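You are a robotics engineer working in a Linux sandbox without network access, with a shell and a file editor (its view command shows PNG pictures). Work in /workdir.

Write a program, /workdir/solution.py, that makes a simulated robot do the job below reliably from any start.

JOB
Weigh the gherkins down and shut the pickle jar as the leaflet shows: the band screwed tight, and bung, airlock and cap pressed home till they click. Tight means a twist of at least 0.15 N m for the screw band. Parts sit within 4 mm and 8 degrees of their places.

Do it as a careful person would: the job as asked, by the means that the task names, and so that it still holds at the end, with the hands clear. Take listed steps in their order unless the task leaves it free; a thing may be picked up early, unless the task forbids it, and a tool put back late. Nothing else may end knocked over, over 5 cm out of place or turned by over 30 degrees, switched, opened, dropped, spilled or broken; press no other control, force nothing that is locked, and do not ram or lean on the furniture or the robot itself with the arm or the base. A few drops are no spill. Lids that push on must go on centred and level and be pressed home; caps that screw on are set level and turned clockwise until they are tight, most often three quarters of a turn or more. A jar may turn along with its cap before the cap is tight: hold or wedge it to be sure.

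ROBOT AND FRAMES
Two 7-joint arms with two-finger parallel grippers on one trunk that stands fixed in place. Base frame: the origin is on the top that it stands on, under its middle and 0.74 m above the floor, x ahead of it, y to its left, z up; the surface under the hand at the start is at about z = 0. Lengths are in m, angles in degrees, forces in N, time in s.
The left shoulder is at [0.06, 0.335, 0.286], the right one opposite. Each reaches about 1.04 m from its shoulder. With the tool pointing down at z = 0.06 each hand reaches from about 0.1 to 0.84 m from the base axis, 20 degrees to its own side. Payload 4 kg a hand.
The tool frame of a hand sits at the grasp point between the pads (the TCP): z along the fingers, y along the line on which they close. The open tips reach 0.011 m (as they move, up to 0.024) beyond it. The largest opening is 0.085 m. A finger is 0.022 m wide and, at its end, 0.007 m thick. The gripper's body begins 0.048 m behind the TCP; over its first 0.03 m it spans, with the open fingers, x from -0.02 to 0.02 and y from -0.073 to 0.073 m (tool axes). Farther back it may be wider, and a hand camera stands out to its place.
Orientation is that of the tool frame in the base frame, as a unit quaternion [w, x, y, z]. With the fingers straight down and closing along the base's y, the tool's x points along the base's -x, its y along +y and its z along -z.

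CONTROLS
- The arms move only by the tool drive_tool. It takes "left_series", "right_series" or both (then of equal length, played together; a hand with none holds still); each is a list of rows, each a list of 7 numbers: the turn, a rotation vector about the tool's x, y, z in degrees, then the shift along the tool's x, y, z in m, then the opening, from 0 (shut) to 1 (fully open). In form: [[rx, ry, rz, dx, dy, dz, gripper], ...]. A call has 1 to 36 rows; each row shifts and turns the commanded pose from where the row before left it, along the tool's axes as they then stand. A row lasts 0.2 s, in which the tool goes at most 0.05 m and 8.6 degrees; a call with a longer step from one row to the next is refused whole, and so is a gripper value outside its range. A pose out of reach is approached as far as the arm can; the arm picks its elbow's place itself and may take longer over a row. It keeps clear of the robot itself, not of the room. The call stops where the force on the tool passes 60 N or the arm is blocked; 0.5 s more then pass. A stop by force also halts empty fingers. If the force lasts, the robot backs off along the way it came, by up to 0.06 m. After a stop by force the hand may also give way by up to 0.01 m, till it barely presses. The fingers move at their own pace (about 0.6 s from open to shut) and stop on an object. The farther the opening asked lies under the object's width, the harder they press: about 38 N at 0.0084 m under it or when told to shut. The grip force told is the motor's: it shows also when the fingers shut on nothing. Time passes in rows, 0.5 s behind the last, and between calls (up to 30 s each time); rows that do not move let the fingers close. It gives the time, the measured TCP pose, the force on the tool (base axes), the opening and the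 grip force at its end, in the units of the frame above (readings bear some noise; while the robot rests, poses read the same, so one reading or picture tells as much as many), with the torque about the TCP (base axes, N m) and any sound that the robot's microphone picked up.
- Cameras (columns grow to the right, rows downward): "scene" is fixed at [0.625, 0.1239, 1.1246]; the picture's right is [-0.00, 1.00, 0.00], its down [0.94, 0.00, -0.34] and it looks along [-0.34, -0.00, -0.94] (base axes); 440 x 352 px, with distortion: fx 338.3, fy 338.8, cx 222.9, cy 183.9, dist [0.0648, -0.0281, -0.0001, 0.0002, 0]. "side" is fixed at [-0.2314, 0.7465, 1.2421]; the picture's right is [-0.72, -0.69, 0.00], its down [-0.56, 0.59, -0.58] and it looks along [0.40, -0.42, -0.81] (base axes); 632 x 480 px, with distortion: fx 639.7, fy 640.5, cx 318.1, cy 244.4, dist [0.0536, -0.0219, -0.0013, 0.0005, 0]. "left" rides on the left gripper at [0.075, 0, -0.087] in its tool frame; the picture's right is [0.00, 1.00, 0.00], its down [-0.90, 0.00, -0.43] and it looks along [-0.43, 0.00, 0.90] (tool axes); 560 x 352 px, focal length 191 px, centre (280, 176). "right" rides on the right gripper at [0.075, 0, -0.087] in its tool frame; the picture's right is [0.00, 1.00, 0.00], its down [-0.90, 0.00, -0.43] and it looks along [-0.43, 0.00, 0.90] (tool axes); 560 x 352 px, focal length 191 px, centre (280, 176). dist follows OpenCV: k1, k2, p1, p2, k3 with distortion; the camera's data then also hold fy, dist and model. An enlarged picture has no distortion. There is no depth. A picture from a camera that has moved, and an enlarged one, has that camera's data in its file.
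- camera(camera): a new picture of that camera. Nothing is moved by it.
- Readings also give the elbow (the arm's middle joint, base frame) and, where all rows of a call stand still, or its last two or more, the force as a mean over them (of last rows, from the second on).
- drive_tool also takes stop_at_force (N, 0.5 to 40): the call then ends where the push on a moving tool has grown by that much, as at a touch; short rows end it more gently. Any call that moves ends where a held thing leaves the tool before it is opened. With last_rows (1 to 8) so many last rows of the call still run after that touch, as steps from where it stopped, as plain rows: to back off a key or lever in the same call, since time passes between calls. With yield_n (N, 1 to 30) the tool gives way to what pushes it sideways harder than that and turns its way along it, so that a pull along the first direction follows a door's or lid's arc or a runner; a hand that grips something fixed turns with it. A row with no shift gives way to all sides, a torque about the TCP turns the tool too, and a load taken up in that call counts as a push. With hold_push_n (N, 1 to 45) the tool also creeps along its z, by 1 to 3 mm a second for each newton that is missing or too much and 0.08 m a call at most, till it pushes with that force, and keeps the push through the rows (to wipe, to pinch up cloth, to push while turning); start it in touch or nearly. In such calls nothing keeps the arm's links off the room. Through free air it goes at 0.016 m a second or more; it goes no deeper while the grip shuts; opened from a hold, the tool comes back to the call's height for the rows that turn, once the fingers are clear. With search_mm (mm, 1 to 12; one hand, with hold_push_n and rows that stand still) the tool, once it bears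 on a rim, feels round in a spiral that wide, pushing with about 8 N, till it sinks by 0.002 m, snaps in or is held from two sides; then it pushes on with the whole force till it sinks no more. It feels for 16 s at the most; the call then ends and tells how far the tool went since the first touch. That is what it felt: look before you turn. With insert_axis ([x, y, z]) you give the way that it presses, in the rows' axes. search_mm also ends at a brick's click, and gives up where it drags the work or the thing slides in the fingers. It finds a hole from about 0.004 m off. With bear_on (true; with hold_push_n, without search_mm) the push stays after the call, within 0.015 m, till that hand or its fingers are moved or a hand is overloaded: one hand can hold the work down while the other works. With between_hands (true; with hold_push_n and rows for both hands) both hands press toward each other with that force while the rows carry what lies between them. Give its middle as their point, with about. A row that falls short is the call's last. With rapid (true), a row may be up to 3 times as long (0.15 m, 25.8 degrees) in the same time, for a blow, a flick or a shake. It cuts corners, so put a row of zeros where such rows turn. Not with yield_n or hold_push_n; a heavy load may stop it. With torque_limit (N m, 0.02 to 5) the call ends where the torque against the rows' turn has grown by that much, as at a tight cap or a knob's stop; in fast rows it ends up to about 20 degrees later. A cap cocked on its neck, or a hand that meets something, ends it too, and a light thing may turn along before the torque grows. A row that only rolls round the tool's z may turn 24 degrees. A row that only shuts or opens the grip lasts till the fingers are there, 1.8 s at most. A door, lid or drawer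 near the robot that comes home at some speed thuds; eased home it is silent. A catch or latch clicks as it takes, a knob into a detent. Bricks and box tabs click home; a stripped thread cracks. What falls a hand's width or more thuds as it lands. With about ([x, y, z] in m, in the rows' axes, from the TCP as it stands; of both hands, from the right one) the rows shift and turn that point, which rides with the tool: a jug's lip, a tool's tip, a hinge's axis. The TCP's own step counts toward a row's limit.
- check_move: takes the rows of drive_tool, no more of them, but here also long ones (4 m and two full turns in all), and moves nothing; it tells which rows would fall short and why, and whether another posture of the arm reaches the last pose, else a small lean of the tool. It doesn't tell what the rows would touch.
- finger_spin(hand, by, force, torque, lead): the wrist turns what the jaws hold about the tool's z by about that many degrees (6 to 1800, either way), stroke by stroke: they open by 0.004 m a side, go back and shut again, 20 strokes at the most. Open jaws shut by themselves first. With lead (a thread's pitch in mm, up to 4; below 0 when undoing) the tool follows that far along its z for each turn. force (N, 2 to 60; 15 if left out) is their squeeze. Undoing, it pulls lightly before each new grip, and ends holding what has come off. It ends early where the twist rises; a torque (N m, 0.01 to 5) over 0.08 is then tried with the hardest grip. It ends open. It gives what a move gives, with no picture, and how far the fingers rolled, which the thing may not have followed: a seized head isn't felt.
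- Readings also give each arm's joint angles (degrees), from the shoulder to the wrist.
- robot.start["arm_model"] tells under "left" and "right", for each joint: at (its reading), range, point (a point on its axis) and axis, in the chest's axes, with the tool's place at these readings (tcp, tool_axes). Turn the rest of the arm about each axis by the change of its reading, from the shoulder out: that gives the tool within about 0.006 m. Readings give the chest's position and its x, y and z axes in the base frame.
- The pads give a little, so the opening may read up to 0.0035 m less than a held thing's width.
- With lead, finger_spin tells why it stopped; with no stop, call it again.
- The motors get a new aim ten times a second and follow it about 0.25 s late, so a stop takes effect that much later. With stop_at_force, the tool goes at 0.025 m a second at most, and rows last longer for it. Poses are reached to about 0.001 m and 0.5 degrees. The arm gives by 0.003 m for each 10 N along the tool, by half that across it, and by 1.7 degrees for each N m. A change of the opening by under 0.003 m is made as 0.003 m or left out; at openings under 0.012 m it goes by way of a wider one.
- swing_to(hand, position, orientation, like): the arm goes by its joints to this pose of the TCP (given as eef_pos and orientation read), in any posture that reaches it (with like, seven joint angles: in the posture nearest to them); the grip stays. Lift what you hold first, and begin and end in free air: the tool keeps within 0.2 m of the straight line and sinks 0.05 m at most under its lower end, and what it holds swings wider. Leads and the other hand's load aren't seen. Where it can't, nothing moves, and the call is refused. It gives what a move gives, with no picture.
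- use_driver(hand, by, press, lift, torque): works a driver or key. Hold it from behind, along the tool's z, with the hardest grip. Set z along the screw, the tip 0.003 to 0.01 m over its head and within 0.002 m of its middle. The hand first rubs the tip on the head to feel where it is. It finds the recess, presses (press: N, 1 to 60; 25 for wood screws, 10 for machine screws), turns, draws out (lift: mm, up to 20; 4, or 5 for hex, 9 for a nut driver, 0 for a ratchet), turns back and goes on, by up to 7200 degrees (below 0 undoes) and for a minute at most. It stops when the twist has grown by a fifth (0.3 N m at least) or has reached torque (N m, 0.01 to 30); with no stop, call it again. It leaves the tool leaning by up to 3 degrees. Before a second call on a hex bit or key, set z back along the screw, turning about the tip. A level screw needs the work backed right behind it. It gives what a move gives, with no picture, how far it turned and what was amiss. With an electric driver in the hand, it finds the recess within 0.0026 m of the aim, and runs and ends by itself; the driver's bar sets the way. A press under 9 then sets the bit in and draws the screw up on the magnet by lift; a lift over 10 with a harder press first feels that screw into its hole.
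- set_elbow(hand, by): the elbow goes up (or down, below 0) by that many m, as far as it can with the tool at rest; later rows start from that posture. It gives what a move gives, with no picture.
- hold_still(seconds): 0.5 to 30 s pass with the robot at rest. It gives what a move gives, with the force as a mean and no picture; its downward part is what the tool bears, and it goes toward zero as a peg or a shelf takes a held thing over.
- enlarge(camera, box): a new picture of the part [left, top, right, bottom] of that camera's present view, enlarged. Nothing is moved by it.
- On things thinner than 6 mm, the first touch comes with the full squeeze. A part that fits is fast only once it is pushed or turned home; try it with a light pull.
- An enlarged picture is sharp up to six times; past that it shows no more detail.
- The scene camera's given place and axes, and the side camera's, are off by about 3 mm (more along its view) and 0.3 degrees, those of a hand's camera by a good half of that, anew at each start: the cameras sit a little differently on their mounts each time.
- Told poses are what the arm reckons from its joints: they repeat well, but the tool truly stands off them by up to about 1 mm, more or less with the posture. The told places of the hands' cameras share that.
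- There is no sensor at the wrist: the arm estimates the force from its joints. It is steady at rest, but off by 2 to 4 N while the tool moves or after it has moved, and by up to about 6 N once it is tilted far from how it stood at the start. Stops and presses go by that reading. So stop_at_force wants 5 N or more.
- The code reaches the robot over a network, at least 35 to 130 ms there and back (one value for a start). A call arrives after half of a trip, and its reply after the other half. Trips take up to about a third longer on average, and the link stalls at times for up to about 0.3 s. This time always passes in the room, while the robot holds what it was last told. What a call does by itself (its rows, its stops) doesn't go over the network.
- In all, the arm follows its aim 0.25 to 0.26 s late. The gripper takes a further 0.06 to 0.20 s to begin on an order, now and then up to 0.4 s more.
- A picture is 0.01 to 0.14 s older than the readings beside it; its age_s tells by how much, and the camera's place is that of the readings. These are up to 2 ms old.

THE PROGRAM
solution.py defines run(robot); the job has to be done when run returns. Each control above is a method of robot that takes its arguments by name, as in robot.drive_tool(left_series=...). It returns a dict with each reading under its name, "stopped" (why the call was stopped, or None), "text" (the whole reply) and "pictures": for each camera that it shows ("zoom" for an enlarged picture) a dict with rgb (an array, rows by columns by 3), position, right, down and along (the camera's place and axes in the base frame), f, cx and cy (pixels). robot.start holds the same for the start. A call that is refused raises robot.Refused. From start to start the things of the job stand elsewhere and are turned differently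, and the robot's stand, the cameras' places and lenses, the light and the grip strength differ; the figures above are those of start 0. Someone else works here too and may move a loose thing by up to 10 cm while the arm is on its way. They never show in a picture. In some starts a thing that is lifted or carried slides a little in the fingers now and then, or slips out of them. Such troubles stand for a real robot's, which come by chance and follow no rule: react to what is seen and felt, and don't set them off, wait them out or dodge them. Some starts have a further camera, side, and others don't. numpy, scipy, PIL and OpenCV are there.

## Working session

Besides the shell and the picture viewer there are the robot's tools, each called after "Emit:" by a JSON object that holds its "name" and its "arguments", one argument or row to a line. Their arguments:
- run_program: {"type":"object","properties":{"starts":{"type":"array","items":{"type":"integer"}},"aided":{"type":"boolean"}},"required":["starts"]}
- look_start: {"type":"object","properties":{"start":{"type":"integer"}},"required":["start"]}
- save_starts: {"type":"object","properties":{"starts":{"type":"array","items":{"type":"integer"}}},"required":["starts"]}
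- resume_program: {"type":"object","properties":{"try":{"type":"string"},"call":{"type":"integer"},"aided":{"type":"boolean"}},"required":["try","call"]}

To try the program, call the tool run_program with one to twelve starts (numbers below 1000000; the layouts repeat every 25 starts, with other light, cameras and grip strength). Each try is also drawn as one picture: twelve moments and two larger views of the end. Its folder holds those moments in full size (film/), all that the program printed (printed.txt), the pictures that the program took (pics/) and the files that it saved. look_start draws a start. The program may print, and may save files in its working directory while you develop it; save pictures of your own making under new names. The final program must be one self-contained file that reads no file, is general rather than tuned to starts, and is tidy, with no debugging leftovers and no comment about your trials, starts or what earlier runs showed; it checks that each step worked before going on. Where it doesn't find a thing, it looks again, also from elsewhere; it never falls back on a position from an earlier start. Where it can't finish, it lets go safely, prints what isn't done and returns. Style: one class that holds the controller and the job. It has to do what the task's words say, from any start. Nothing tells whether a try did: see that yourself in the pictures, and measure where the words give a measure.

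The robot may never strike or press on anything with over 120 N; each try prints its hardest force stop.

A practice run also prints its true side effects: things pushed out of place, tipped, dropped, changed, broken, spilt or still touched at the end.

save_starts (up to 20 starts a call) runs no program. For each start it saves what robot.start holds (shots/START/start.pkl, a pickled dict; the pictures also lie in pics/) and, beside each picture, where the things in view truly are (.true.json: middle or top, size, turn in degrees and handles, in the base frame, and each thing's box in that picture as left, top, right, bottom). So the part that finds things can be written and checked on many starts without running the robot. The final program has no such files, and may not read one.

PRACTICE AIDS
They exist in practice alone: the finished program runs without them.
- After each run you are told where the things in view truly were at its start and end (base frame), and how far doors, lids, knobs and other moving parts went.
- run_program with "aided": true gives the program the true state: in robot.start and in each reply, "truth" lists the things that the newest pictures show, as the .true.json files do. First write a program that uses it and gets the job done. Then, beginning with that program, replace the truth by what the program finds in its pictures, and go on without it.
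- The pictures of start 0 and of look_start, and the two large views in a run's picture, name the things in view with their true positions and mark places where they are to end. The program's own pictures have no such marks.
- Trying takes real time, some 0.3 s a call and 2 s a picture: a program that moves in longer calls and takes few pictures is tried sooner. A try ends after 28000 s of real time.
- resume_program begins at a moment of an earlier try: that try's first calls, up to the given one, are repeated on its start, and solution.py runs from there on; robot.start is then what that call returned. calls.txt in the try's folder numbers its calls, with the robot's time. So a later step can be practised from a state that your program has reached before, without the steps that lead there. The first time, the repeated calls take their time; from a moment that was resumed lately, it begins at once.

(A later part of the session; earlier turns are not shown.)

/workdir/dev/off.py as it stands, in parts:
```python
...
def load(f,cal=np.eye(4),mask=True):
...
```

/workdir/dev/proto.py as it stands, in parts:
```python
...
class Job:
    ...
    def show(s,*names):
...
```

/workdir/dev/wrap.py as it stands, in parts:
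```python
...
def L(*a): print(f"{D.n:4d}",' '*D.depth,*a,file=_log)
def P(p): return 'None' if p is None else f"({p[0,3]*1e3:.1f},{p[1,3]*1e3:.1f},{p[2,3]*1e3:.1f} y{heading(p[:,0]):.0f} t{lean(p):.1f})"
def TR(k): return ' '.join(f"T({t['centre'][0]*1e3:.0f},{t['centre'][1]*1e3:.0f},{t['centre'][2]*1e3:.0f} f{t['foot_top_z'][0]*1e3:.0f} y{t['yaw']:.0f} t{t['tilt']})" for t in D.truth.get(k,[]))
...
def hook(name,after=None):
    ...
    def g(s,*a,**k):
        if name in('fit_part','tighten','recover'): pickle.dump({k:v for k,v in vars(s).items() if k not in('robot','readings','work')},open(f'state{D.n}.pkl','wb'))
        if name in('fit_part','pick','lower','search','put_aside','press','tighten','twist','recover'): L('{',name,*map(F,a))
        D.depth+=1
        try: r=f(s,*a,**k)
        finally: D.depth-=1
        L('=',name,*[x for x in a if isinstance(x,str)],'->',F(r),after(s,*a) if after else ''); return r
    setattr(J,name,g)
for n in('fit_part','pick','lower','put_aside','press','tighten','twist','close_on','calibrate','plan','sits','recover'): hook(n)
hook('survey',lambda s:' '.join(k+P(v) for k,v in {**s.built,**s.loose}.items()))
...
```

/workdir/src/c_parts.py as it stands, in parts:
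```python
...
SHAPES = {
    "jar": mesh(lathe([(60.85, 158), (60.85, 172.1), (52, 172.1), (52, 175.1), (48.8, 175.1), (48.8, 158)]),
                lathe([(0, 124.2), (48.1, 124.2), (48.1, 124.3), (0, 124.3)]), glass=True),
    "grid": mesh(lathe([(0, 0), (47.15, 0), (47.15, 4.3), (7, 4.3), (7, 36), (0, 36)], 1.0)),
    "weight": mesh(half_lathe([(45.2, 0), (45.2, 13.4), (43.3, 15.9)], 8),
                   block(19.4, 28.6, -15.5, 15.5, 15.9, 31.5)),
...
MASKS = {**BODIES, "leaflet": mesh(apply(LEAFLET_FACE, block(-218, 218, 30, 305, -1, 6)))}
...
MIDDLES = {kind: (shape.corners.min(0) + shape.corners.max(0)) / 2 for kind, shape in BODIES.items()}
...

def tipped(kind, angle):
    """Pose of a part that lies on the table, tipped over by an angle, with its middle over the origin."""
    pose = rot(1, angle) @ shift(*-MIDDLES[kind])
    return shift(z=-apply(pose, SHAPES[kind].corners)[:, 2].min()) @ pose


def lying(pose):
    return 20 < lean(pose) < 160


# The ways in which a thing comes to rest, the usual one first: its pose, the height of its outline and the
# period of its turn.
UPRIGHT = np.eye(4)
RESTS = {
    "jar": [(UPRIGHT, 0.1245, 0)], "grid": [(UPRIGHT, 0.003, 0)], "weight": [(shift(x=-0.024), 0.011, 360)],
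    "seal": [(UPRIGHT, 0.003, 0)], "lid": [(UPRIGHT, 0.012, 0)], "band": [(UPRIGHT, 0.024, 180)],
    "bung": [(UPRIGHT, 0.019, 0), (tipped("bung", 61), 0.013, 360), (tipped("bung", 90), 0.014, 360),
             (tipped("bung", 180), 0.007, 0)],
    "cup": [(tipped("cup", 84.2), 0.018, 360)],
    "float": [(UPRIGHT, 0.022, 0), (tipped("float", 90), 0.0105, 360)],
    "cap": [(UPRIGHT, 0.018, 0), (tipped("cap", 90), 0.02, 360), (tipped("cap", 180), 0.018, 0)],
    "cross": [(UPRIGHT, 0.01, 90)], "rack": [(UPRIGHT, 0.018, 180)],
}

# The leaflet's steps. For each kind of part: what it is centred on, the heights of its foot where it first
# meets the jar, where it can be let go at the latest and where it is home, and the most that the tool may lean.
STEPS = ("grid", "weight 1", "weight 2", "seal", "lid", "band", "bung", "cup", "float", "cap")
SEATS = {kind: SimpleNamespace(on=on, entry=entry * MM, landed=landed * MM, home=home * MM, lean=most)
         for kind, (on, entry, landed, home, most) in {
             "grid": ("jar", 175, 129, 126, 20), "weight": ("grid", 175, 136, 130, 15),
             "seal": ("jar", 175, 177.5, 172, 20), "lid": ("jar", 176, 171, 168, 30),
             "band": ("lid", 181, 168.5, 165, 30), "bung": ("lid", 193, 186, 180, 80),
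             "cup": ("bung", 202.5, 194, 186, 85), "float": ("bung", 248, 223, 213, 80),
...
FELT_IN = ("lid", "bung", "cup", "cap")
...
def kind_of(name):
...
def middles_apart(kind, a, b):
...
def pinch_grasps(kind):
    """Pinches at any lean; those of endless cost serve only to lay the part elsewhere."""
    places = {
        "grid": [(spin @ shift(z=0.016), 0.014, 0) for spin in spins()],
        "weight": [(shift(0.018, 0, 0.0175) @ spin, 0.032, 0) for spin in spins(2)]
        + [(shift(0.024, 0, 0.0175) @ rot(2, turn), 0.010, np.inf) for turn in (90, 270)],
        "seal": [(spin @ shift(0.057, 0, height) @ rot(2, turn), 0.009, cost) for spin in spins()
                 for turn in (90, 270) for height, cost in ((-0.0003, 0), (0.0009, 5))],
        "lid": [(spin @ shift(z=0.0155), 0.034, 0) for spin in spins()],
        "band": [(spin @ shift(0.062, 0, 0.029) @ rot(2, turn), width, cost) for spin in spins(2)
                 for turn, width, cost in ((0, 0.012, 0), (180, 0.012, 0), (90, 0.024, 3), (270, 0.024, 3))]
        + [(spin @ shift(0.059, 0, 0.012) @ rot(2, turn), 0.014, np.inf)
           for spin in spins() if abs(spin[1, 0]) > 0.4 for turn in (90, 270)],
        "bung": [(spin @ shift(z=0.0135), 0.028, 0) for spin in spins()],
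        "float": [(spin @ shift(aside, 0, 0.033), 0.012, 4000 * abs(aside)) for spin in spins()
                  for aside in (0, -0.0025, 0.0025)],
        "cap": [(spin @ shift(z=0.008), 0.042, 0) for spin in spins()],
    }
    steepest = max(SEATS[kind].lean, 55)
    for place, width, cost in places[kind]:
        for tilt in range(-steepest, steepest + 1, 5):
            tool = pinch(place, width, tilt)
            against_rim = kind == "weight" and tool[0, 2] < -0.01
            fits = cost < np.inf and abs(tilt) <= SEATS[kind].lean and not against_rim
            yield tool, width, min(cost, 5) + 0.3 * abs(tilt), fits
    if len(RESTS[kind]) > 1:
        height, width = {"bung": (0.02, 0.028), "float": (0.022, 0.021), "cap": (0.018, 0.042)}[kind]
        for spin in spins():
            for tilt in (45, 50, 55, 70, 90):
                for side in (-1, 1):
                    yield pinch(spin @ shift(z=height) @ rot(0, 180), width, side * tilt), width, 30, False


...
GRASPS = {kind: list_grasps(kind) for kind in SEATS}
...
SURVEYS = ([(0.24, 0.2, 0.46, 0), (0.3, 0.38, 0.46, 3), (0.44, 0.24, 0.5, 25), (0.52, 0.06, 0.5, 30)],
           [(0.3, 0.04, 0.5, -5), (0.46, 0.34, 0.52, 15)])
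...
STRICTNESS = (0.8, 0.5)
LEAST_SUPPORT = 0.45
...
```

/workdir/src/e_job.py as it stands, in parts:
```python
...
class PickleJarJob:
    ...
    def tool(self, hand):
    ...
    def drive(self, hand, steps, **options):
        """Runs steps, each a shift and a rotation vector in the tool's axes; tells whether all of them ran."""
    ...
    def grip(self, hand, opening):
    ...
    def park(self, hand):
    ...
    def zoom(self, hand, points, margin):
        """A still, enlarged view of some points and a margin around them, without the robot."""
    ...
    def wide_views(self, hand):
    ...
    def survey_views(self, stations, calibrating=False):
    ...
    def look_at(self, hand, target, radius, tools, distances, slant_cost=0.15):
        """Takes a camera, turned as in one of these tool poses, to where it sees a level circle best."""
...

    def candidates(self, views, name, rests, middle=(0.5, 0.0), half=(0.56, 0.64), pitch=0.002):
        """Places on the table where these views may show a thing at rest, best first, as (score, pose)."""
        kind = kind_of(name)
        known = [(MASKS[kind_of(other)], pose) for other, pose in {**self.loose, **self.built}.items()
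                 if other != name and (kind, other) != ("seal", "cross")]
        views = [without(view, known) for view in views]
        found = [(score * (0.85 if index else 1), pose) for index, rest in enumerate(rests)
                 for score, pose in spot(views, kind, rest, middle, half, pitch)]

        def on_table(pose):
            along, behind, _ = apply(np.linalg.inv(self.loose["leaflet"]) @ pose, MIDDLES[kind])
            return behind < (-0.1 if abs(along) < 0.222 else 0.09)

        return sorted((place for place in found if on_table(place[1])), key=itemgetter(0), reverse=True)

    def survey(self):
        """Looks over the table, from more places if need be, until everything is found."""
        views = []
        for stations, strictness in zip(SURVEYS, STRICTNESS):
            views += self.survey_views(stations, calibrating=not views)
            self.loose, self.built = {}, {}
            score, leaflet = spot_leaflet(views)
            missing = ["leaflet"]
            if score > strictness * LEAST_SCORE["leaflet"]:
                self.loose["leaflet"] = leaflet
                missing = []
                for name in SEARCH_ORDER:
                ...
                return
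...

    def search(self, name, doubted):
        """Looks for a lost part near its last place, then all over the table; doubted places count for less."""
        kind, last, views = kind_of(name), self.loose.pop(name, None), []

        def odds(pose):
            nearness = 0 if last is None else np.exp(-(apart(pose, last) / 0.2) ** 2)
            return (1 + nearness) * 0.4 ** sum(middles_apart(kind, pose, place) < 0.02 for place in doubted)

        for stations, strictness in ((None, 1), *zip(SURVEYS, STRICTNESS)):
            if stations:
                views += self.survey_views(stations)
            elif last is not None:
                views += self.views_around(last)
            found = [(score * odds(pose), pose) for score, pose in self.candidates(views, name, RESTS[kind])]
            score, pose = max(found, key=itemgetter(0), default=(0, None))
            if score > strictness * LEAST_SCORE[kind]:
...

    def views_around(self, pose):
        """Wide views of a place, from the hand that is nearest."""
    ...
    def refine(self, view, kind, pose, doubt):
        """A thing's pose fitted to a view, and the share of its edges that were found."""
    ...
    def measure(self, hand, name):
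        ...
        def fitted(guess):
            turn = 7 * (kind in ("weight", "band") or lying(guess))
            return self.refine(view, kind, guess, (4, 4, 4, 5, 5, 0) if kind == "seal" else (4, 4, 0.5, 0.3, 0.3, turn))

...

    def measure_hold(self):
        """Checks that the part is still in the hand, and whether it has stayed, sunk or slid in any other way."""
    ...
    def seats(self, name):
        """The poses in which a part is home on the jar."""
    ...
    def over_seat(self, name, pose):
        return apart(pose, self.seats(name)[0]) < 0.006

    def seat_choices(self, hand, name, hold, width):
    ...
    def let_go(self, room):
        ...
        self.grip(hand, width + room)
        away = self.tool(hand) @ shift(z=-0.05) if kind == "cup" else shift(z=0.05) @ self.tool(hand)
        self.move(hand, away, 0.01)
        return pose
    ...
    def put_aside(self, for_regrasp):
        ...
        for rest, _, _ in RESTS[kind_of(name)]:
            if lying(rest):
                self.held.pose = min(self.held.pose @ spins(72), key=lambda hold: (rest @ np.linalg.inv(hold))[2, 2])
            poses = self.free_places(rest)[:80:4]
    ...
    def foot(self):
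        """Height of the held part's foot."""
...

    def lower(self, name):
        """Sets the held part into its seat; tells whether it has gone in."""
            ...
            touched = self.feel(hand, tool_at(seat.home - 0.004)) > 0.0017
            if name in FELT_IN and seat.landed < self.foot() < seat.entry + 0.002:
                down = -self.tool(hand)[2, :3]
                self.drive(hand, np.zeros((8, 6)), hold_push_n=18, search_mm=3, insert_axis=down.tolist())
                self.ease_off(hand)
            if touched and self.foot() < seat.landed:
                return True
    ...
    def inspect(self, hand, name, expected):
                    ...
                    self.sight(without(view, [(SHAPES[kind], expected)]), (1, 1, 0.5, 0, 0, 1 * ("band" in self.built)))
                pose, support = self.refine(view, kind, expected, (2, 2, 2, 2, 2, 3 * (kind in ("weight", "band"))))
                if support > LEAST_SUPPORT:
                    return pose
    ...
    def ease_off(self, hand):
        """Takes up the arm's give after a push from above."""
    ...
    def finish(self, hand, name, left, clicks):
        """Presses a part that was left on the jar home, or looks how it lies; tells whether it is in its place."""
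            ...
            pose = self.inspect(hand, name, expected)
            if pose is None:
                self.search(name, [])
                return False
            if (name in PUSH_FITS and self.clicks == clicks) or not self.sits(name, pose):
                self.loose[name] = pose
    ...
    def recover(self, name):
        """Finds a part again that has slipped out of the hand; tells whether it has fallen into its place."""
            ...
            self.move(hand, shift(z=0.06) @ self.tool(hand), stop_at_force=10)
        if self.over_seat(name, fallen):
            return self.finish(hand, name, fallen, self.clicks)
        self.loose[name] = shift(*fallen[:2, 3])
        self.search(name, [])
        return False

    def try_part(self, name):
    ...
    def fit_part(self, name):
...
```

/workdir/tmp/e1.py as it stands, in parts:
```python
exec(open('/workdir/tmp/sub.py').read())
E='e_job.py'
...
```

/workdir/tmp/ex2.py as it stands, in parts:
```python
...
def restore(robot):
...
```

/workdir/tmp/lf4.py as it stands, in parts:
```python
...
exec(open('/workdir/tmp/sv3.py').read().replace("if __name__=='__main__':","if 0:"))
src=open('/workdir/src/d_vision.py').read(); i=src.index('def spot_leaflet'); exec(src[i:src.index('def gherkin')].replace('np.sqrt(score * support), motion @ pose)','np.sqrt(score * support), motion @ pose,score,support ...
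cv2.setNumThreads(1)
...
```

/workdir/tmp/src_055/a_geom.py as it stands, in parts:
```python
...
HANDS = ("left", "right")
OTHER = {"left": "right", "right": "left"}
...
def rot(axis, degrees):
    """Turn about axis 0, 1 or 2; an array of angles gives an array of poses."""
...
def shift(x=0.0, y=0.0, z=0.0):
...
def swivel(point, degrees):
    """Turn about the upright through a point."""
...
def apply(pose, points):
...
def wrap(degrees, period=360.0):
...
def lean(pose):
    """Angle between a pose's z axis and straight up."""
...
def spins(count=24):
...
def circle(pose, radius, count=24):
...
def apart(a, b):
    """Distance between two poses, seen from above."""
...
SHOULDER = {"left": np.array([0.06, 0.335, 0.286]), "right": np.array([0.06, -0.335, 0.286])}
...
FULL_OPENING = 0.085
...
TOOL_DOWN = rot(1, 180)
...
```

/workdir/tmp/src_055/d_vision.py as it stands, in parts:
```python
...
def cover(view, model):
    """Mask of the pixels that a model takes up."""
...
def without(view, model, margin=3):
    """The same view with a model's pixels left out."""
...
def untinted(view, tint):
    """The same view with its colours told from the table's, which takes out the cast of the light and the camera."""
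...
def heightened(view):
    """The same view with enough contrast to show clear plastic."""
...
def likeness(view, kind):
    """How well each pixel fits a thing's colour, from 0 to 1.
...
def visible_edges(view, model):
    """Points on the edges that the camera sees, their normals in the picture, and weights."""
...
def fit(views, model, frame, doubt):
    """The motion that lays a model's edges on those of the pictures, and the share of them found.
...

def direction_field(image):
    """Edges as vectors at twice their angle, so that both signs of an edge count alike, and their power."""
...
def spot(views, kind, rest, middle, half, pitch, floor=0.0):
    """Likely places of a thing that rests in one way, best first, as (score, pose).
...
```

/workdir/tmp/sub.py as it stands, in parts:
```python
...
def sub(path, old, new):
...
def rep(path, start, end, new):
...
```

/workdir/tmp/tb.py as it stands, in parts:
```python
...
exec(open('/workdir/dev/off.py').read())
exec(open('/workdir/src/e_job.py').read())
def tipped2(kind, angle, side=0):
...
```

```bash
cd /workdir && python3 - <<'E'
exec(open('/workdir/tmp/sub.py').read())
rep('c_parts.py','def tipped(kind, angle):','def lying(pose):','''def lowest(kind, pose):
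    return apply(pose, SHAPES[kind].corners)[:, 2].min()


def tipped(kind, angle, side=0):
    """A rest with the middle over the origin, tipped over by an angle toward one side."""
    pose = rot(1, angle) @ rot(2, side) @ shift(*-MIDDLES[kind])
    height = -lowest(kind, pose)
    return shift(z=height) @ pose, height, 0 if angle == 180 and kind not in KEYED else 360


''')
rep('c_parts.py','# The ways in which a thing comes to rest','# The leaflet\'s steps.','''# The ways in which a thing comes to rest, the usual one first: its pose, the height of its outline and the
# period of its turn. A weight that is let go at half a right angle falls on its foot.
UPRIGHT = np.eye(4)
KEYED = {"weight": range(0, 360, 45), "band": range(0, 180, 45)}
RESTS = {
    "jar": [(UPRIGHT, 0.1245, 0)], "grid": [(UPRIGHT, 0.003, 0)], "seal": [(UPRIGHT, 0.003, 0)],
    "lid": [(UPRIGHT, 0.012, 0)], "band": [(UPRIGHT, 0.024, 180)], "cup": [tipped("cup", 84.2)],
    "weight": [(shift(x=-0.024), 0.011, 360), *(tipped("weight", angle) for angle in (45, -45, 90, -90, 133, -126))],
    "bung": [(UPRIGHT, 0.019, 0), *(tipped("bung", angle) for angle in (61, 90, 180))],
    "float": [(UPRIGHT, 0.022, 0), tipped("float", 90)],
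    "cap": [(UPRIGHT, 0.018, 0), tipped("cap", 90), tipped("cap", 180)],
    "cross": [(UPRIGHT, 0.01, 90)], "rack": [(UPRIGHT, 0.018, 180)],
}

# First guesses for a fallen part, which may lean on anything, and the levels on which it may lie in or on the jar.
TUMBLES = {kind: [rests[0], *(tipped(kind, angle, side) for angle in (20, 45, 70, 90, 110, 135, 160)
                              for side in KEYED.get(kind, [0]))] for kind, rests in RESTS.items()}
JAR_LEVELS = (0.178, 0.129)

''')
sub('c_parts.py','''        + [(shift(0.024, 0, 0.0175) @ rot(2, turn), 0.010, np.inf) for turn in (90, 270)],
''','''        + [(shift(0.024, 0, 0.0175) @ rot(2, turn), 0.010, np.inf) for turn in (90, 270)]
        + [(edge @ shift(z=0.008) @ rot(1, 90) @ rot(2, turn), 0.016, np.inf) for turn in (90, 270)
           for edge in (shift(x=0.0175) @ rot(2, 180), *rot(2, [-40, -20, 0, 20, 40]) @ shift(x=0.033))],
''')
sub('c_parts.py','''    if len(RESTS[kind]) > 1:
        height, width = {"bung": (0.02, 0.028), "float": (0.022, 0.021), "cap": (0.018, 0.042)}[kind]
''','''    from_below = {"bung": (0.02, 0.028), "float": (0.022, 0.021), "cap": (0.018, 0.042)}
    if kind in from_below:
        height, width = from_below[kind]
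''')
sub('c_parts.py','"bung": ("lid", 193, 186, 180, 80)','"bung": ("lid", 193, 188, 180, 80)')

rep('e_job.py','    def candidates(self','    def survey(self):','''    def candidates(self, views, name, rests, middle=(0.5, 0.0), half=(0.56, 0.64), pitch=0.002, floor=0.0):
        """Places on the table, or on a level of the jar, where these views may show a thing, as (score, pose)."""
        kind = kind_of(name)
        known = [(MASKS[kind_of(other)], pose) for other, pose in {**self.loose, **self.built}.items()
                 if other != name and (kind, other) != ("seal", "cross") and (not floor or kind_of(other) == kind)]
        views = [without(view, known) for view in views]
        found = [(score * (0.85 if index else 1), pose) for index, rest in enumerate(rests)
                 for score, pose in spot(views, kind, rest, middle, half, pitch, floor)]

        def possible(pose):
            if floor:
                return apart(pose @ shift(*MIDDLES[kind]), self.built["jar"]) < 0.066
            along, behind, _ = apply(np.linalg.inv(self.loose["leaflet"]) @ pose, MIDDLES[kind])
            return behind < (-0.1 if abs(along) < 0.222 else 0.09)

        return sorted((place for place in found if possible(place[1])), key=itemgetter(0), reverse=True)

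''')
sub('e_job.py','''        """Looks for a lost part near its last place, then all over the table; doubted places count for less."""
        kind, last, views = kind_of(name), self.loose.pop(name, None), []

        def odds(pose):
            nearness = 0 if last is None else np.exp(-(apart(pose, last) / 0.2) ** 2)
            return (1 + nearness) * 0.4 ** sum(middles_apart(kind, pose, place) < 0.02 for place in doubted)

        for stations, strictness in ((None, 1), *zip(SURVEYS, STRICTNESS)):
            if stations:
                views += self.survey_views(stations)
            elif last is not None:
                views += self.views_around(last)
            found = [(score * odds(pose), pose) for score, pose in self.candidates(views, name, RESTS[kind])]
''','''        """Looks for a lost part on the jar, near its last place, and everywhere; doubted places count for less."""
        kind, last, views = kind_of(name), self.loose.pop(name, None), []

        def odds(pose):
            nearness = 0 if last is None else np.exp(-(apart(pose, last) / 0.2) ** 2)
            return (1 + nearness) * 0.4 ** sum(middles_apart(kind, pose, place) < 0.02 for place in doubted)

        if name in self.dropped and (not doubted or len(doubted) == 2):
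            pose = self.look_on_jar(name)
            if pose is not None:
                self.loose[name] = pose
                return
        for stations, strictness in ((None, 1), *zip(SURVEYS, STRICTNESS)):
            if stations:
                views += self.survey_views(stations)
            elif last is not None and self.look_from_near(shift(*last[:2, 3]), 0.13, (0.34, 0.42)):
                views += self.wide_views(self.busy_hand())
            found = [(score * odds(pose), pose) for score, pose in self.candidates(views, name, RESTS[kind])]
''')
E
grep -n "views_around" src/*.py dev/wrap.py
```

```text
src/e_job.py:358:    def views_around(self, pose):
```

```bash
cd /workdir && cat > tmp/cs.py <<'E'
import sys,re,pickle
exec(open('/workdir/dev/off.py').read())
R={}
for d in sorted(glob.glob('/workdir/runs/056_*')):
    tint=pickle.load(open(sorted(glob.glob(d+'/state*.pkl'))[0],'rb'))['tint']
    for l in open(d+'/log.txt'):
        m=re.search(r'^ *(\d+) += (inspect|measure) (\w+) (\w+).*?-> (?:True )?\(([-\d.]+),([-\d.]+),([-\d.]+) y(\S+) t([\d.]+)',l)
        s=re.search(r'^ *(\d+) += sight -> True \(([-\d.]+),([-\d.]+)',l)
        if not m and not s: continue
        n=(m or s).group(1)
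        if not os.path.exists(f'{d}/v{n}.json'): continue
        c=json.load(open(f'{d}/v{n}.json')); v=untinted(load(f'{d}/v{n}',np.array(c['cal'])),tint[c['camera']])
        if m:
            kind=m.group(4)
            if float(m.group(9))>10: continue
            pose=shift(*[float(m.group(i))/1e3 for i in(5,6,7)])@rot(2,float(m.group(8))); key=(kind,m.group(2))
        else:
            if not c['held']: continue
            kind=kind_of(c['held'][0]); pose=shift(float(s.group(2))/1e3,float(s.group(3))/1e3,SEATS[kind].home); key=(kind,'absent')
            v=without(v,[(SHAPES[kind],v.tool@np.array(c['held'][1]))])
        if kind=='cup': continue
        mask=cover(v,[(SHAPES[kind],pose)])*v.clear>0.5
        if mask.sum(): R.setdefault(key,[]).append(likeness(v,kind)[mask].mean())
for k in sorted(R): print(k,len(R[k]),np.percentile(R[k],[0,10,50,90,100]))
E
python tmp/cs.py
```

```text
('band', 'absent') 11 [0.01 0.01 0.01 0.01 0.02]
('band', 'inspect') 44 [0.59 0.64 0.71 0.77 0.81]
('band', 'measure') 13 [0.43 0.45 0.75 0.79 0.82]
('bung', 'absent') 21 [0.03 0.03 0.04 0.08 0.09]
('bung', 'measure') 13 [0.62 0.66 0.75 0.8  0.82]
('cap', 'absent') 11 [0. 0. 0. 0. 0.]
('cap', 'measure') 11 [0.44 0.55 0.7  0.74 0.77]
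('float', 'absent') 11 [0. 0. 0. 0. 0.]
('float', 'inspect') 11 [0.35 0.48 0.55 0.65 0.68]
('float', 'measure') 11 [0.55 0.57 0.6  0.69 0.77]
('grid', 'absent') 12 [0.   0.   0.01 0.05 0.2 ]
('grid', 'inspect') 12 [0.61 0.62 0.7  0.76 0.78]
('grid', 'measure') 12 [0.6  0.67 0.71 0.78 0.79]
('lid', 'absent') 11 [0.06 0.06 0.08 0.12 0.12]
('lid', 'inspect') 11 [0.55 0.66 0.81 0.88 0.91]
('lid', 'measure') 11 [0.75 0.76 0.85 0.9  0.9 ]
('seal', 'absent') 11 [0. 0. 0. 0. 0.]
('seal', 'inspect') 12 [0.58 0.66 0.76 0.8  0.8 ]
('seal', 'measure') 13 [0.54 0.59 0.7  0.77 0.77]
('weight', 'absent') 24 [0.09 0.1  0.31 0.46 0.54]
('weight', 'inspect') 22 [0.67 0.68 0.76 0.82 0.88]
('weight', 'measure') 26 [0.46 0.53 0.71 0.81 0.86]
```

```bash
cd /workdir && python3 - <<'E'
exec(open('/workdir/tmp/sub.py').read())
sub('e_job.py','''"""Looks for a lost part on the jar, near its last place, and everywhere; doubted places count for less."""''','''"""Looks for a lost part near its last place, then all over the table; doubted places count for less."""''')
rep('e_job.py','        if name in self.dropped and (not doubted','        for stations, strictness in ((None, 1)','')
sub('e_job.py','''            elif last is not None and self.look_from_near(shift(*last[:2, 3]), 0.13, (0.34, 0.42)):
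                views += self.wide_views(self.busy_hand())
''','''            elif last is not None:
                hand = self.watch(shift(*last[:3, 3]), 0.13, (0.34, 0.42))
                views += self.wide_views(hand) if hand else []
''')
rep('e_job.py','    def views_around(self','    def measure_hold(self','''    def find_fallen(self, name):
        """Looks for a part that has fallen: in and on the jar if that was near, else on the table."""
        self.dropped.add(name)
        kind, top = kind_of(name), shift(*self.built["jar"][:2, 3], JAR_LEVELS[0])
        hand = apart(self.loose[name], top) < 0.15 and self.watch(top, 0.08, (0.2, 0.24, 0.28))
        if hand:
            view = self.zoom(hand, circle(top, 0.08), 0.02)
            fits = [found for floor in JAR_LEVELS[:1 if "lid" in self.built else 2]
                    for found in self.leaning_fits(view, name, top[:2, 3], floor)]
            pose = best_fit(view, kind, [found for found in fits if found[1] > 0.6 and coloured(view, kind, found[0])])
            if pose is not None:
                self.loose[name] = pose
                return
        self.search(name, [])

    def watch(self, place, radius, distances):
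        """Takes the nearest camera to where it sees a level circle; gives its hand, or None."""
        tools = [spin @ rot(1, tilt) @ TOOL_DOWN for spin in spins(12) for tilt in (0, -20, -40)]
        for hand in sorted(HANDS, key=lambda side: np.linalg.norm(SHOULDER[side] - place[:3, 3])):
            self.park(OTHER[hand])
            self.grip(hand, FULL_OPENING)
            if self.look_at(hand, place, radius, tools, distances):
                return hand
        return None

    def leaning_fits(self, view, name, middle, floor):
        """Poses and supports of a fallen part that may lean on something near a point, in any way."""
        kind = kind_of(name)
        for _, pose in self.candidates([view], name, TUMBLES[kind], middle, (0.1, 0.1), 0.002, floor)[:30]:
            for doubt in ((4, 4, 8, 10, 10, 10), (2, 2, 4, 4, 4, 4)):
                pose, support = refine(view, kind, pose, doubt)
            if lowest(kind, pose) > (0.12 if floor else -0.003):
                yield pose, 0.9 * support

    def measure(self, hand, name):
        """Takes a close look at a loose part and corrects its pose; tells whether it is there."""
        kind, pose, fallen = kind_of(name), self.loose[name], name in self.dropped
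        middle, floor = apply(pose, MIDDLES[kind]), lowest(kind, pose) * (pose[2, 3] > 0.1)
        view = self.zoom(hand, apply(pose, SHAPES[kind].corners), 0.035 if fallen else 0.022)

        def fitted(guess):
            turn = 7 * (kind in KEYED or lying(guess))
            return refine(view, kind, guess, (4, 4, 4, 5, 5, 0) if kind == "seal" else (4, 4, 0.5, 0.3, 0.3, turn))

        fits = [fitted(pose)]
        if fits[0][1] < 0.75 or fallen:
            guesses = [guess for rest in RESTS[kind]
                       for _, guess in self.candidates([view], name, [rest], middle, (0.1, 0.1), 0.001, floor)[:2]]
            guesses += [swivel(apply(guess, MIDDLES[kind]), 180) @ guess
                        for guess in [pose, *guesses[::2]] if lying(guess)]
            fits += map(fitted, guesses)
        if fallen:
            fits += self.leaning_fits(view, name, middle, floor)
        pose = best_fit(view, kind, fits)
        if pose is not None:
            self.loose[name] = pose
        return pose is not None

''')
s=open('/workdir/src/e_job.py').read().replace('self.refine(','refine(')
open('/workdir/src/e_job.py','w').write(s)
sub('e_job.py','''(2, 2, 2, 2, 2, 3 * (kind in ("weight", "band"))))
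                if support > LEAST_SUPPORT:''','''(2, 2, 2, 2, 2, 3 * (kind in KEYED)))
                if support > LEAST_SUPPORT and coloured(view, kind, pose):''')
sub('d_vision.py','def direction_field(image):','''def refine(view, kind, pose, doubt):
    """A thing's pose fitted to a view, and the share of its edges that were found."""
    view = heightened(view) if kind in ("jar", "cup") else view
    motion, support = fit([view], [(SHAPES[kind], pose)], shift(*apply(pose, MIDDLES[kind])), doubt)
    return motion @ pose, support


def best_fit(view, kind, fits):
    """Of these poses and their supports, the pose that a view bears out best, if well enough; else None."""
    pose, support = max(fits, default=(None, 0),
                        key=lambda found: found[1] ** 2 * visible_edges(view, [(SHAPES[kind], found[0])])[2].sum())
    return pose if support > LEAST_SUPPORT else None


def coloured(view, kind, pose):
    """Whether a view shows a part's colour where this pose puts it; the clear cup has none to show."""
    inside = cover(view, [(SHAPES[kind], pose)]) * view.clear
    return kind == "cup" or (likeness(view, kind) * inside).sum() > 0.2 * inside.sum()


def direction_field(image):''')
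sub('e_job.py','''        return apart(pose, self.seats(name)[0]) < 0.006
''','''        return apart(pose, self.seats(name)[0]) < 0.006 and lean(pose) < 20
''')
sub('e_job.py','''            if pose is None:
                self.search(name, [])
                return False
''','''            if pose is None:
                self.find_fallen(name)
                return False
''')
sub('e_job.py','''        if self.over_seat(name, fallen):
            return self.finish(hand, name, fallen, self.clicks)
        self.loose[name] = shift(*fallen[:2, 3])
        self.search(name, [])
        return False
''','''        if not self.over_seat(name, fallen):
            self.loose[name] = shift(*fallen[:2, 3])
            self.find_fallen(name)
            fallen = self.loose[name]
        return self.over_seat(name, fallen) and self.finish(hand, name, fallen, self.clicks)
''')
sub('e_job.py','''        away = self.tool(hand) @ shift(z=-0.05) if kind == "cup" else shift(z=0.05) @ self.tool(hand)
''','''        sideways = kind == "cup" or lying(pose)
        away = self.tool(hand) @ shift(z=-0.05) if sideways else shift(z=0.05) @ self.tool(hand)
''')
sub('e_job.py','''            if lying(rest):
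                self.held.pose''','''            if lying(rest) and kind_of(name) not in KEYED:
                self.held.pose''')
sub('e_job.py','''            if name in FELT_IN and seat.landed < self.foot() < seat.entry + 0.002:
                down = -self.tool(hand)[2, :3]
                self.drive(hand, np.zeros((8, 6)), hold_push_n=18, search_mm=3, insert_axis=down.tolist())
                self.ease_off(hand)
''','''            if name == "bung" and seat.landed < self.foot() < seat.entry:
                self.push_down(hand, hold_push_n=28)
            if name in FELT_IN and seat.landed < self.foot() < seat.entry + 0.002:
                self.push_down(hand, hold_push_n=18, search_mm=3)
''')
sub('e_job.py','''    def lower(self, name):''','''    def push_down(self, hand, **how):
        self.drive(hand, np.zeros((8, 6)), insert_axis=(-self.tool(hand)[2, :3]).tolist(), **how)
        self.ease_off(hand)

    def lower(self, name):''')
sub('c_parts.py','''def tipped(kind, angle, side=0):''','''# Parts that are not round, and the sides toward which they are tried when they may be tipped over.
KEYED = {"weight": range(0, 360, 45), "band": range(0, 180, 45)}


def tipped(kind, angle, side=0):''')
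sub('c_parts.py','''UPRIGHT = np.eye(4)
KEYED = {"weight": range(0, 360, 45), "band": range(0, 180, 45)}
''','''UPRIGHT = np.eye(4)
''')
sub('c_parts.py','0 if angle == 180 and kind not in KEYED else 360','360 * (angle != 180)')
E
sed -i "s/for n in('fit_part','pick','lower','put_aside'/for n in('find_fallen','fit_part','pick','lower','put_aside'/; s/if name in('fit_part','pick','lower','search',/if name in('find_fallen','fit_part','pick','lower','search',/" dev/wrap.py
python - <<'E'
s=open('/workdir/dev/wrap.py').read()
s=s.replace("for n in('find_fallen',","hook('find_fallen',lambda s,n:P(s.loose[n])+TR(kind_of(n)))\nfor n in(")
open('/workdir/dev/wrap.py','w').write(s)
E
awk 'length>120' src/*.py; dev/build.sh dev; python - <<'E'
exec(open('/workdir/dev/off.py').read())
for k in RESTS: print(k,[(round(lean(r[0])),round(r[1],4),r[2]) for r in RESTS[k]],len(TUMBLES[k]))
g=GRASPS['weight']; print(len(g.width),(g.width==0.016).sum())
E
ls runs/056_start66/state* runs/056_start63/state* runs/042_start12/state*
```

```text
1830 solution.py
jar [(0, 0.1245, 0)] 8
grid [(0, 0.003, 0)] 8
seal [(0, 0.003, 0)] 8
lid [(0, 0.012, 0)] 8
band [(0, 0.024, 180)] 29
cup [(84, np.float64(0.0183), 360)] 8
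weight [(0, 0.011, 360), (45, np.float64(0.0243), 360), (45, np.float64(0.0243), 360), (90, np.float64(0.0186), 360), (90, np.float64(0.0186), 360), (133, np.float64(0.0123), 360), (126, np.float64(0.0151), 360)] 57
bung [(0, 0.019, 0), (61, np.float64(0.0111), 360), (90, np.float64(0.014), 360), (180, np.float64(0.0108), 0)] 8
float [(0, 0.022, 0), (90, np.float64(0.0105), 360)] 8
cap [(0, 0.018, 0), (90, np.float64(0.0207), 360), (180, np.float64(0.0112), 0)] 8
cross [(0, 0.01, 90)] 8
rack [(0, 0.018, 180)] 8
368 276
runs/042_start12/state110.pkl
runs/042_start12/state128.pkl
runs/042_start12/state44.pkl
runs/042_start12/state77.pkl
runs/056_start63/state43.pkl
runs/056_start63/state76.pkl
runs/056_start63/state90.pkl
runs/056_start66/state108.pkl
runs/056_start66/state142.pkl
runs/056_start66/state176.pkl
runs/056_start66/state209.pkl
runs/056_start66/state244.pkl
runs/056_start66/state351.pkl
runs/056_start66/state43.pkl
runs/056_start66/state628.pkl
runs/056_start66/state642.pkl
runs/056_start66/state694.pkl
runs/056_start66/state730.pkl
runs/056_start66/state76.pkl
```

```bash
cd /workdir && sed -i 's/for edge in (shift(x=0.0175) @ rot(2, 180)/for edge in (shift(x=0.0165) @ rot(2, 180)/' src/c_parts.py && cat > tmp/x_rec.py <<'E'
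def run(robot):
    job=restore(robot)
    if not hasattr(job,'tint') or True:
        job.tint={**dict.fromkeys(HANDS,0.0),**job.tint}
    name=next(n for n in STEPS if n not in job.done)
    def work():
        if not job.recover(name): job.fit_part(name)
        job.done.append(name)
    job.work=work
    try: job.run()
    except Exception: traceback.print_exc(file=_log); print(traceback.format_exc()[-500:])
    L('END',job.done,'t',job.readings['t'],'cpu',time.process_time()-D.t0)
E
dev/exp.sh runs/056_start63/state90.pkl tmp/x_rec.py; sed -n 88,92p runs/056_start63/calls.txt | cut -c1-200
```

```text
88 149.0 s hold_still
89 149.0 s enlarge
90 151.7 s swing_to
91 153.2 s drive_tool
92 154.7 s swing_to
```

Emit:
{"name": "resume_program", "arguments": {
  "try": "056_start63",
  "call": 90,
  "aided": true
}}

```text
start 63: the program ran to its end; ended at 270 s after 43 calls; force stops 0; side effects: none; picture: runs/057_start63/film.png
truly, at the start (base frame, m): pressing grid middle [0.228, 0.242, 0.018], turned -106.0 degrees; marble weight middle [0.384, 0.468, 0.016], turned 175.0 degrees; marble weight middle [0.202, 0.392, 0.016], turned -68.0 degrees; rubber seal middle [0.148, -0.16, 0.009], turned 117.0 degrees; jar lid middle [0.41, -0.11, 0.013], turned -88.0 degrees; airlock float middle [0.192, 0.508, 0.022], turned -5.0 degrees; screw band middle [0.323, -0.355, 0.023], turned -174.0 degrees; rubber bung middle [0.133, 0.215, 0.011], turned 126.0 degrees; airlock cup middle [0.435, 0.048, 0.018], turned 97.0 degrees; airlock cap middle [0.141, 0.125, 0.012], turned -52.0 degrees; leaflet middle [0.606, 0.138, 0.133], turned -95.0 degrees; airlock holder middle [0.38, 0.22, 0.01], turned -90.0 degrees; pickle jar middle [0.29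, 0.05, 0.088], turned -90.0 degrees; seal holder middle [0.205, -0.144, 0.006], turned -43.0 degrees
truly, at the end (base frame, m): pressing grid middle [0.291, 0.05, 0.144], turned -121.0 degrees; marble weight middle [0.29, 0.023, 0.146], turned -91.0 degrees; marble weight middle [0.202, 0.392, 0.016], turned -68.0 degrees; rubber seal middle [0.148, -0.16, 0.009], turned 117.0 degrees; jar lid middle [0.41, -0.11, 0.013], turned -88.0 degrees; airlock float middle [0.192, 0.508, 0.022], turned -5.0 degrees; screw band middle [0.323, -0.355, 0.023], turned -174.0 degrees; rubber bung middle [0.133, 0.215, 0.011], turned 126.0 degrees; airlock cup middle [0.435, 0.048, 0.018], turned 97.0 degrees; airlock cap middle [0.141, 0.125, 0.012], turned -52.0 degrees
Not done: weight 2, seal, lid, band, bung, cup, float, cap
```

```bash
cd /workdir; ls; ls src dev; wc -l src/*.py; cat dev/exp.sh; cat dev/build.sh; cat tmp/x_rec.py; cat dev/wrap.py
```

```text
dev
pics
runs
shots
solution.py
src
start0
tmp
dev:
b_old.py
b_parts_old.py
ba.py
ba2.py
base.py
build.sh
exp.sh
meas.py
off.py
p1.py
p2.py
p3.py
p4.py
p5.py
proto.py
quiet.py
sv.py
t0.py
wrap.py

src:
a_geom.py
b_mesh.py
c_parts.py
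d_vision.py
e_job.py
  198 src/a_geom.py
   83 src/b_mesh.py
  234 src/c_parts.py
  334 src/d_vision.py
  905 src/e_job.py
 1754 total
#!/bin/bash
# exp.sh statefile [experiment.py] : dev build that restores a saved job state; without experiment it goes on with the job
cd /workdir; dev/build.sh dev >/dev/null
python3 - "$1" >> solution.py <<'P'
import sys,base64,re
print("STATE=%r"%base64.b64encode(open(sys.argv[1],'rb').read()))
print('''
import base64
def restore(robot):
    j=J(robot); vars(j).update(pickle.loads(base64.b64decode(STATE))); D.job=j
    for k in [k for k in j.readings if 0]: pass
    return j
def truth(j,*ks,cam='scene'):
    r=j.robot.camera(camera=cam); D.n+=1
    for t in r['truth']:
        if NAMES[t['name']] in ks: print('  T',NAMES[t['name']],t['centre'],t['yaw'],t['tilt'],t['foot_top_z'])
def run(robot):
    job=restore(robot)
    def work():
        for name in STEPS:
            if name in job.done: continue
            if name not in job.built: job.fit_part(name)
            if name=='band': job.tighten()
            job.done.append(name)
    job.work=work
    try: job.run()
    except Exception: traceback.print_exc(file=_log); print(traceback.format_exc()[-500:])
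    L('END',job.done,'t',job.readings['t'],'cpu',time.process_time()-D.t0)
''')
P
[ -n "$2" ] && cat "$2" >> solution.py; python3 -c "import ast;ast.parse(open('solution.py').read())"
#!/bin/bash
cd /workdir; cat src/[a-e]_*.py > solution.py; [ "$1" = dev ] && cat dev/wrap.py >> solution.py; python3 -c "
import ast;ast.parse(open('solution.py').read())"; wc -l solution.py
def run(robot):
    job=restore(robot)
    if not hasattr(job,'tint') or True:
        job.tint={**dict.fromkeys(HANDS,0.0),**job.tint}
    name=next(n for n in STEPS if n not in job.done)
    def work():
        if not job.recover(name): job.fit_part(name)
        job.done.append(name)
    job.work=work
    try: job.run()
    except Exception: traceback.print_exc(file=_log); print(traceback.format_exc()[-500:])
    L('END',job.done,'t',job.readings['t'],'cpu',time.process_time()-D.t0)


# ======== DEV ONLY
import sys, json, time, traceback, pickle
from PIL import Image
_out=sys.stdout; _log=open('log.txt','w',buffering=1)
np.set_printoptions(precision=1,suppress=True,linewidth=200)
J=PickleJarJob; D=SimpleNamespace(n=0,pic=0,truth={},job=None,depth=0,t0=time.process_time(),start={})
NAMES={'pressing grid':'grid','rubber seal':'seal','jar lid':'lid','screw band':'band','rubber bung':'bung','airlock cup':'cup','airlock float':'float','airlock cap':'cap','seal holder':'cross','airlock holder':'rack','pickle jar':'jar','leaflet':'leaflet','marble weight':'weight'}
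def L(*a): print(f"{D.n:4d}",' '*D.depth,*a,file=_log)
def P(p): return 'None' if p is None else f"({p[0,3]*1e3:.1f},{p[1,3]*1e3:.1f},{p[2,3]*1e3:.1f} y{heading(p[:,0]):.0f} t{lean(p):.1f})"
def TR(k): return ' '.join(f"T({t['centre'][0]*1e3:.0f},{t['centre'][1]*1e3:.0f},{t['centre'][2]*1e3:.0f} f{t['foot_top_z'][0]*1e3:.0f} y{t['yaw']:.0f} t{t['tilt']})" for t in D.truth.get(k,[]))
def F(x):
    if isinstance(x,np.ndarray) and x.shape==(4,4): return P(x)
    if isinstance(x,(float,np.floating)): return f"{x:.4g}"
    if isinstance(x,tuple): return '('+','.join(map(F,x))+')'
    if isinstance(x,(str,int,bool,np.bool_,np.integer,type(None))): return str(x)
    return '.'
_call=J.call
def call(s,control,**a):
    D.job=s
    try: r=_call(s,control,**a)
    except s.robot.Refused as e: D.n+=1; L('REFUSED',control,str(e)[:200]); raise
    except InterruptedError as e: D.n+=1; L('SLIP',control,str(e),[P(s.tool(h)) for h in HANDS]); raise
    D.n+=1
    if r.get('truth') and control in('enlarge','camera'):
        D.truth={}
        for t in r['truth']: D.truth.setdefault(NAMES[t['name']],[]).append(t)
    ex=[l[:150] for l in r['text'].split('\n') if not l.startswith(('left','right','chest','t:','taken','stopped in row')) and 'of its own' not in l and control!='enlarge']
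    if r['stopped'] and 'as much as was asked' not in r['stopped']: ex.append(r['stopped'][:200])
    if ex: L('  >>',control,ex)
    if control=='enlarge':
        D.pic=D.n; pic=r['pictures']['zoom']; Image.fromarray(pic['rgb']).save(f'v{D.n}.png',compress_level=1)
        json.dump({**{k:(v.tolist() if hasattr(v,'tolist') else v) for k,v in pic.items() if k!='rgb'},'tool':{h:s.tool(h).tolist() for h in HANDS},'q':{h:s.joints(h).tolist() for h in HANDS},'w':{h:s.readings[h+'_opening'] for h in HANDS},'cal':s.camera_error.get(a['camera'],np.eye(4)).tolist(),'camera':a['camera'],'truth':r.get('truth'),'held':s.held and [s.held.name,s.held.pose.tolist()],'built':{k:v.tolist() for k,v in s.built.items()},'loose':{k:v.tolist() for k,v in s.loose.items()}},open(f'v{D.n}.json','w'))
    if control in('drive_tool','swing_to'):
        h=a.get('hand') or [k for k in a if k.endswith('series')][0][:-7]
        L('   .',control[:5],h[0],P(s.tool(h)),'F',s.force(h),'w%.1f/%.0f'%(s.readings[h+'_opening']*1e3,s.readings[h+'_gripper_force']),'STOP' if r['stopped'] else '',np.round(s.joints(h)).astype(int) if control=='swing_to' else 'Mz%.2f'%s.readings[h+'_wrist_torque'][2])
    return r
J.call=call
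_fit=fit
def fit(views,model,frame,doubt):
    m,su=_fit(views,model,frame,doubt); L('   f v%d'%D.pic,[float(d) for d in doubt],'su %.2f'%su,between(frame,m@frame)*[1e3,1e3,1e3,1,1,1]); return m,su
def hook(name,after=None):
    f=getattr(J,name)
    def g(s,*a,**k):
        if name in('fit_part','tighten','recover'): pickle.dump({k:v for k,v in vars(s).items() if k not in('robot','readings','work')},open(f'state{D.n}.pkl','wb'))
        if name in('find_fallen','fit_part','pick','lower','search','put_aside','press','tighten','twist','recover'): L('{',name,*map(F,a))
        D.depth+=1
        try: r=f(s,*a,**k)
        finally: D.depth-=1
        L('=',name,*[x for x in a if isinstance(x,str)],'->',F(r),after(s,*a) if after else ''); return r
    setattr(J,name,g)
hook('find_fallen',lambda s,n:P(s.loose[n])+TR(kind_of(n)))
for n in('fit_part','pick','lower','put_aside','press','tighten','twist','close_on','calibrate','plan','sits','recover'): hook(n)
hook('survey',lambda s:' '.join(k+P(v) for k,v in {**s.built,**s.loose}.items()))
hook('search',lambda s,n,w:P(s.loose[n]))
hook('measure',lambda s,h,n:P(s.loose[n])+TR(kind_of(n)))
hook('measure_hold',lambda s:s.held.name+P(s.tool(s.held.hand)@s.held.pose)+TR(kind_of(s.held.name)))
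hook('sight',lambda s,*a:P(s.built['jar'])+TR('jar'))
hook('inspect',lambda s,h,n,e:TR(kind_of(n)))
hook('feel',lambda s,*a,**k:P(s.tool(s.held.hand)@s.held.pose) if s.held else '')
_cand=J.candidates
def cand(s,views,name,*a):
    r=_cand(s,views,name,*a); L('   c',name,[(round(sc,2),np.round(p[:2,3]*1e3).tolist()) for sc,p in r[:2]]); return r
J.candidates=cand
_route=J.route
def route(s,h,q,room):
    r=_route(s,h,q,room)
    if r is None: L('NO ROUTE',room,h,s.joints(h),q,s.clearance(h)(np.array([s.joints(h),q]))*1e3)
    return r
J.route=route
def run(robot):
    job=J(robot)
    try: job.run()
    except Exception: traceback.print_exc(file=_log); print(traceback.format_exc()[-500:])
    L('END',job.done,'t',job.readings['t'],'cpu',time.process_time()-D.t0)
```

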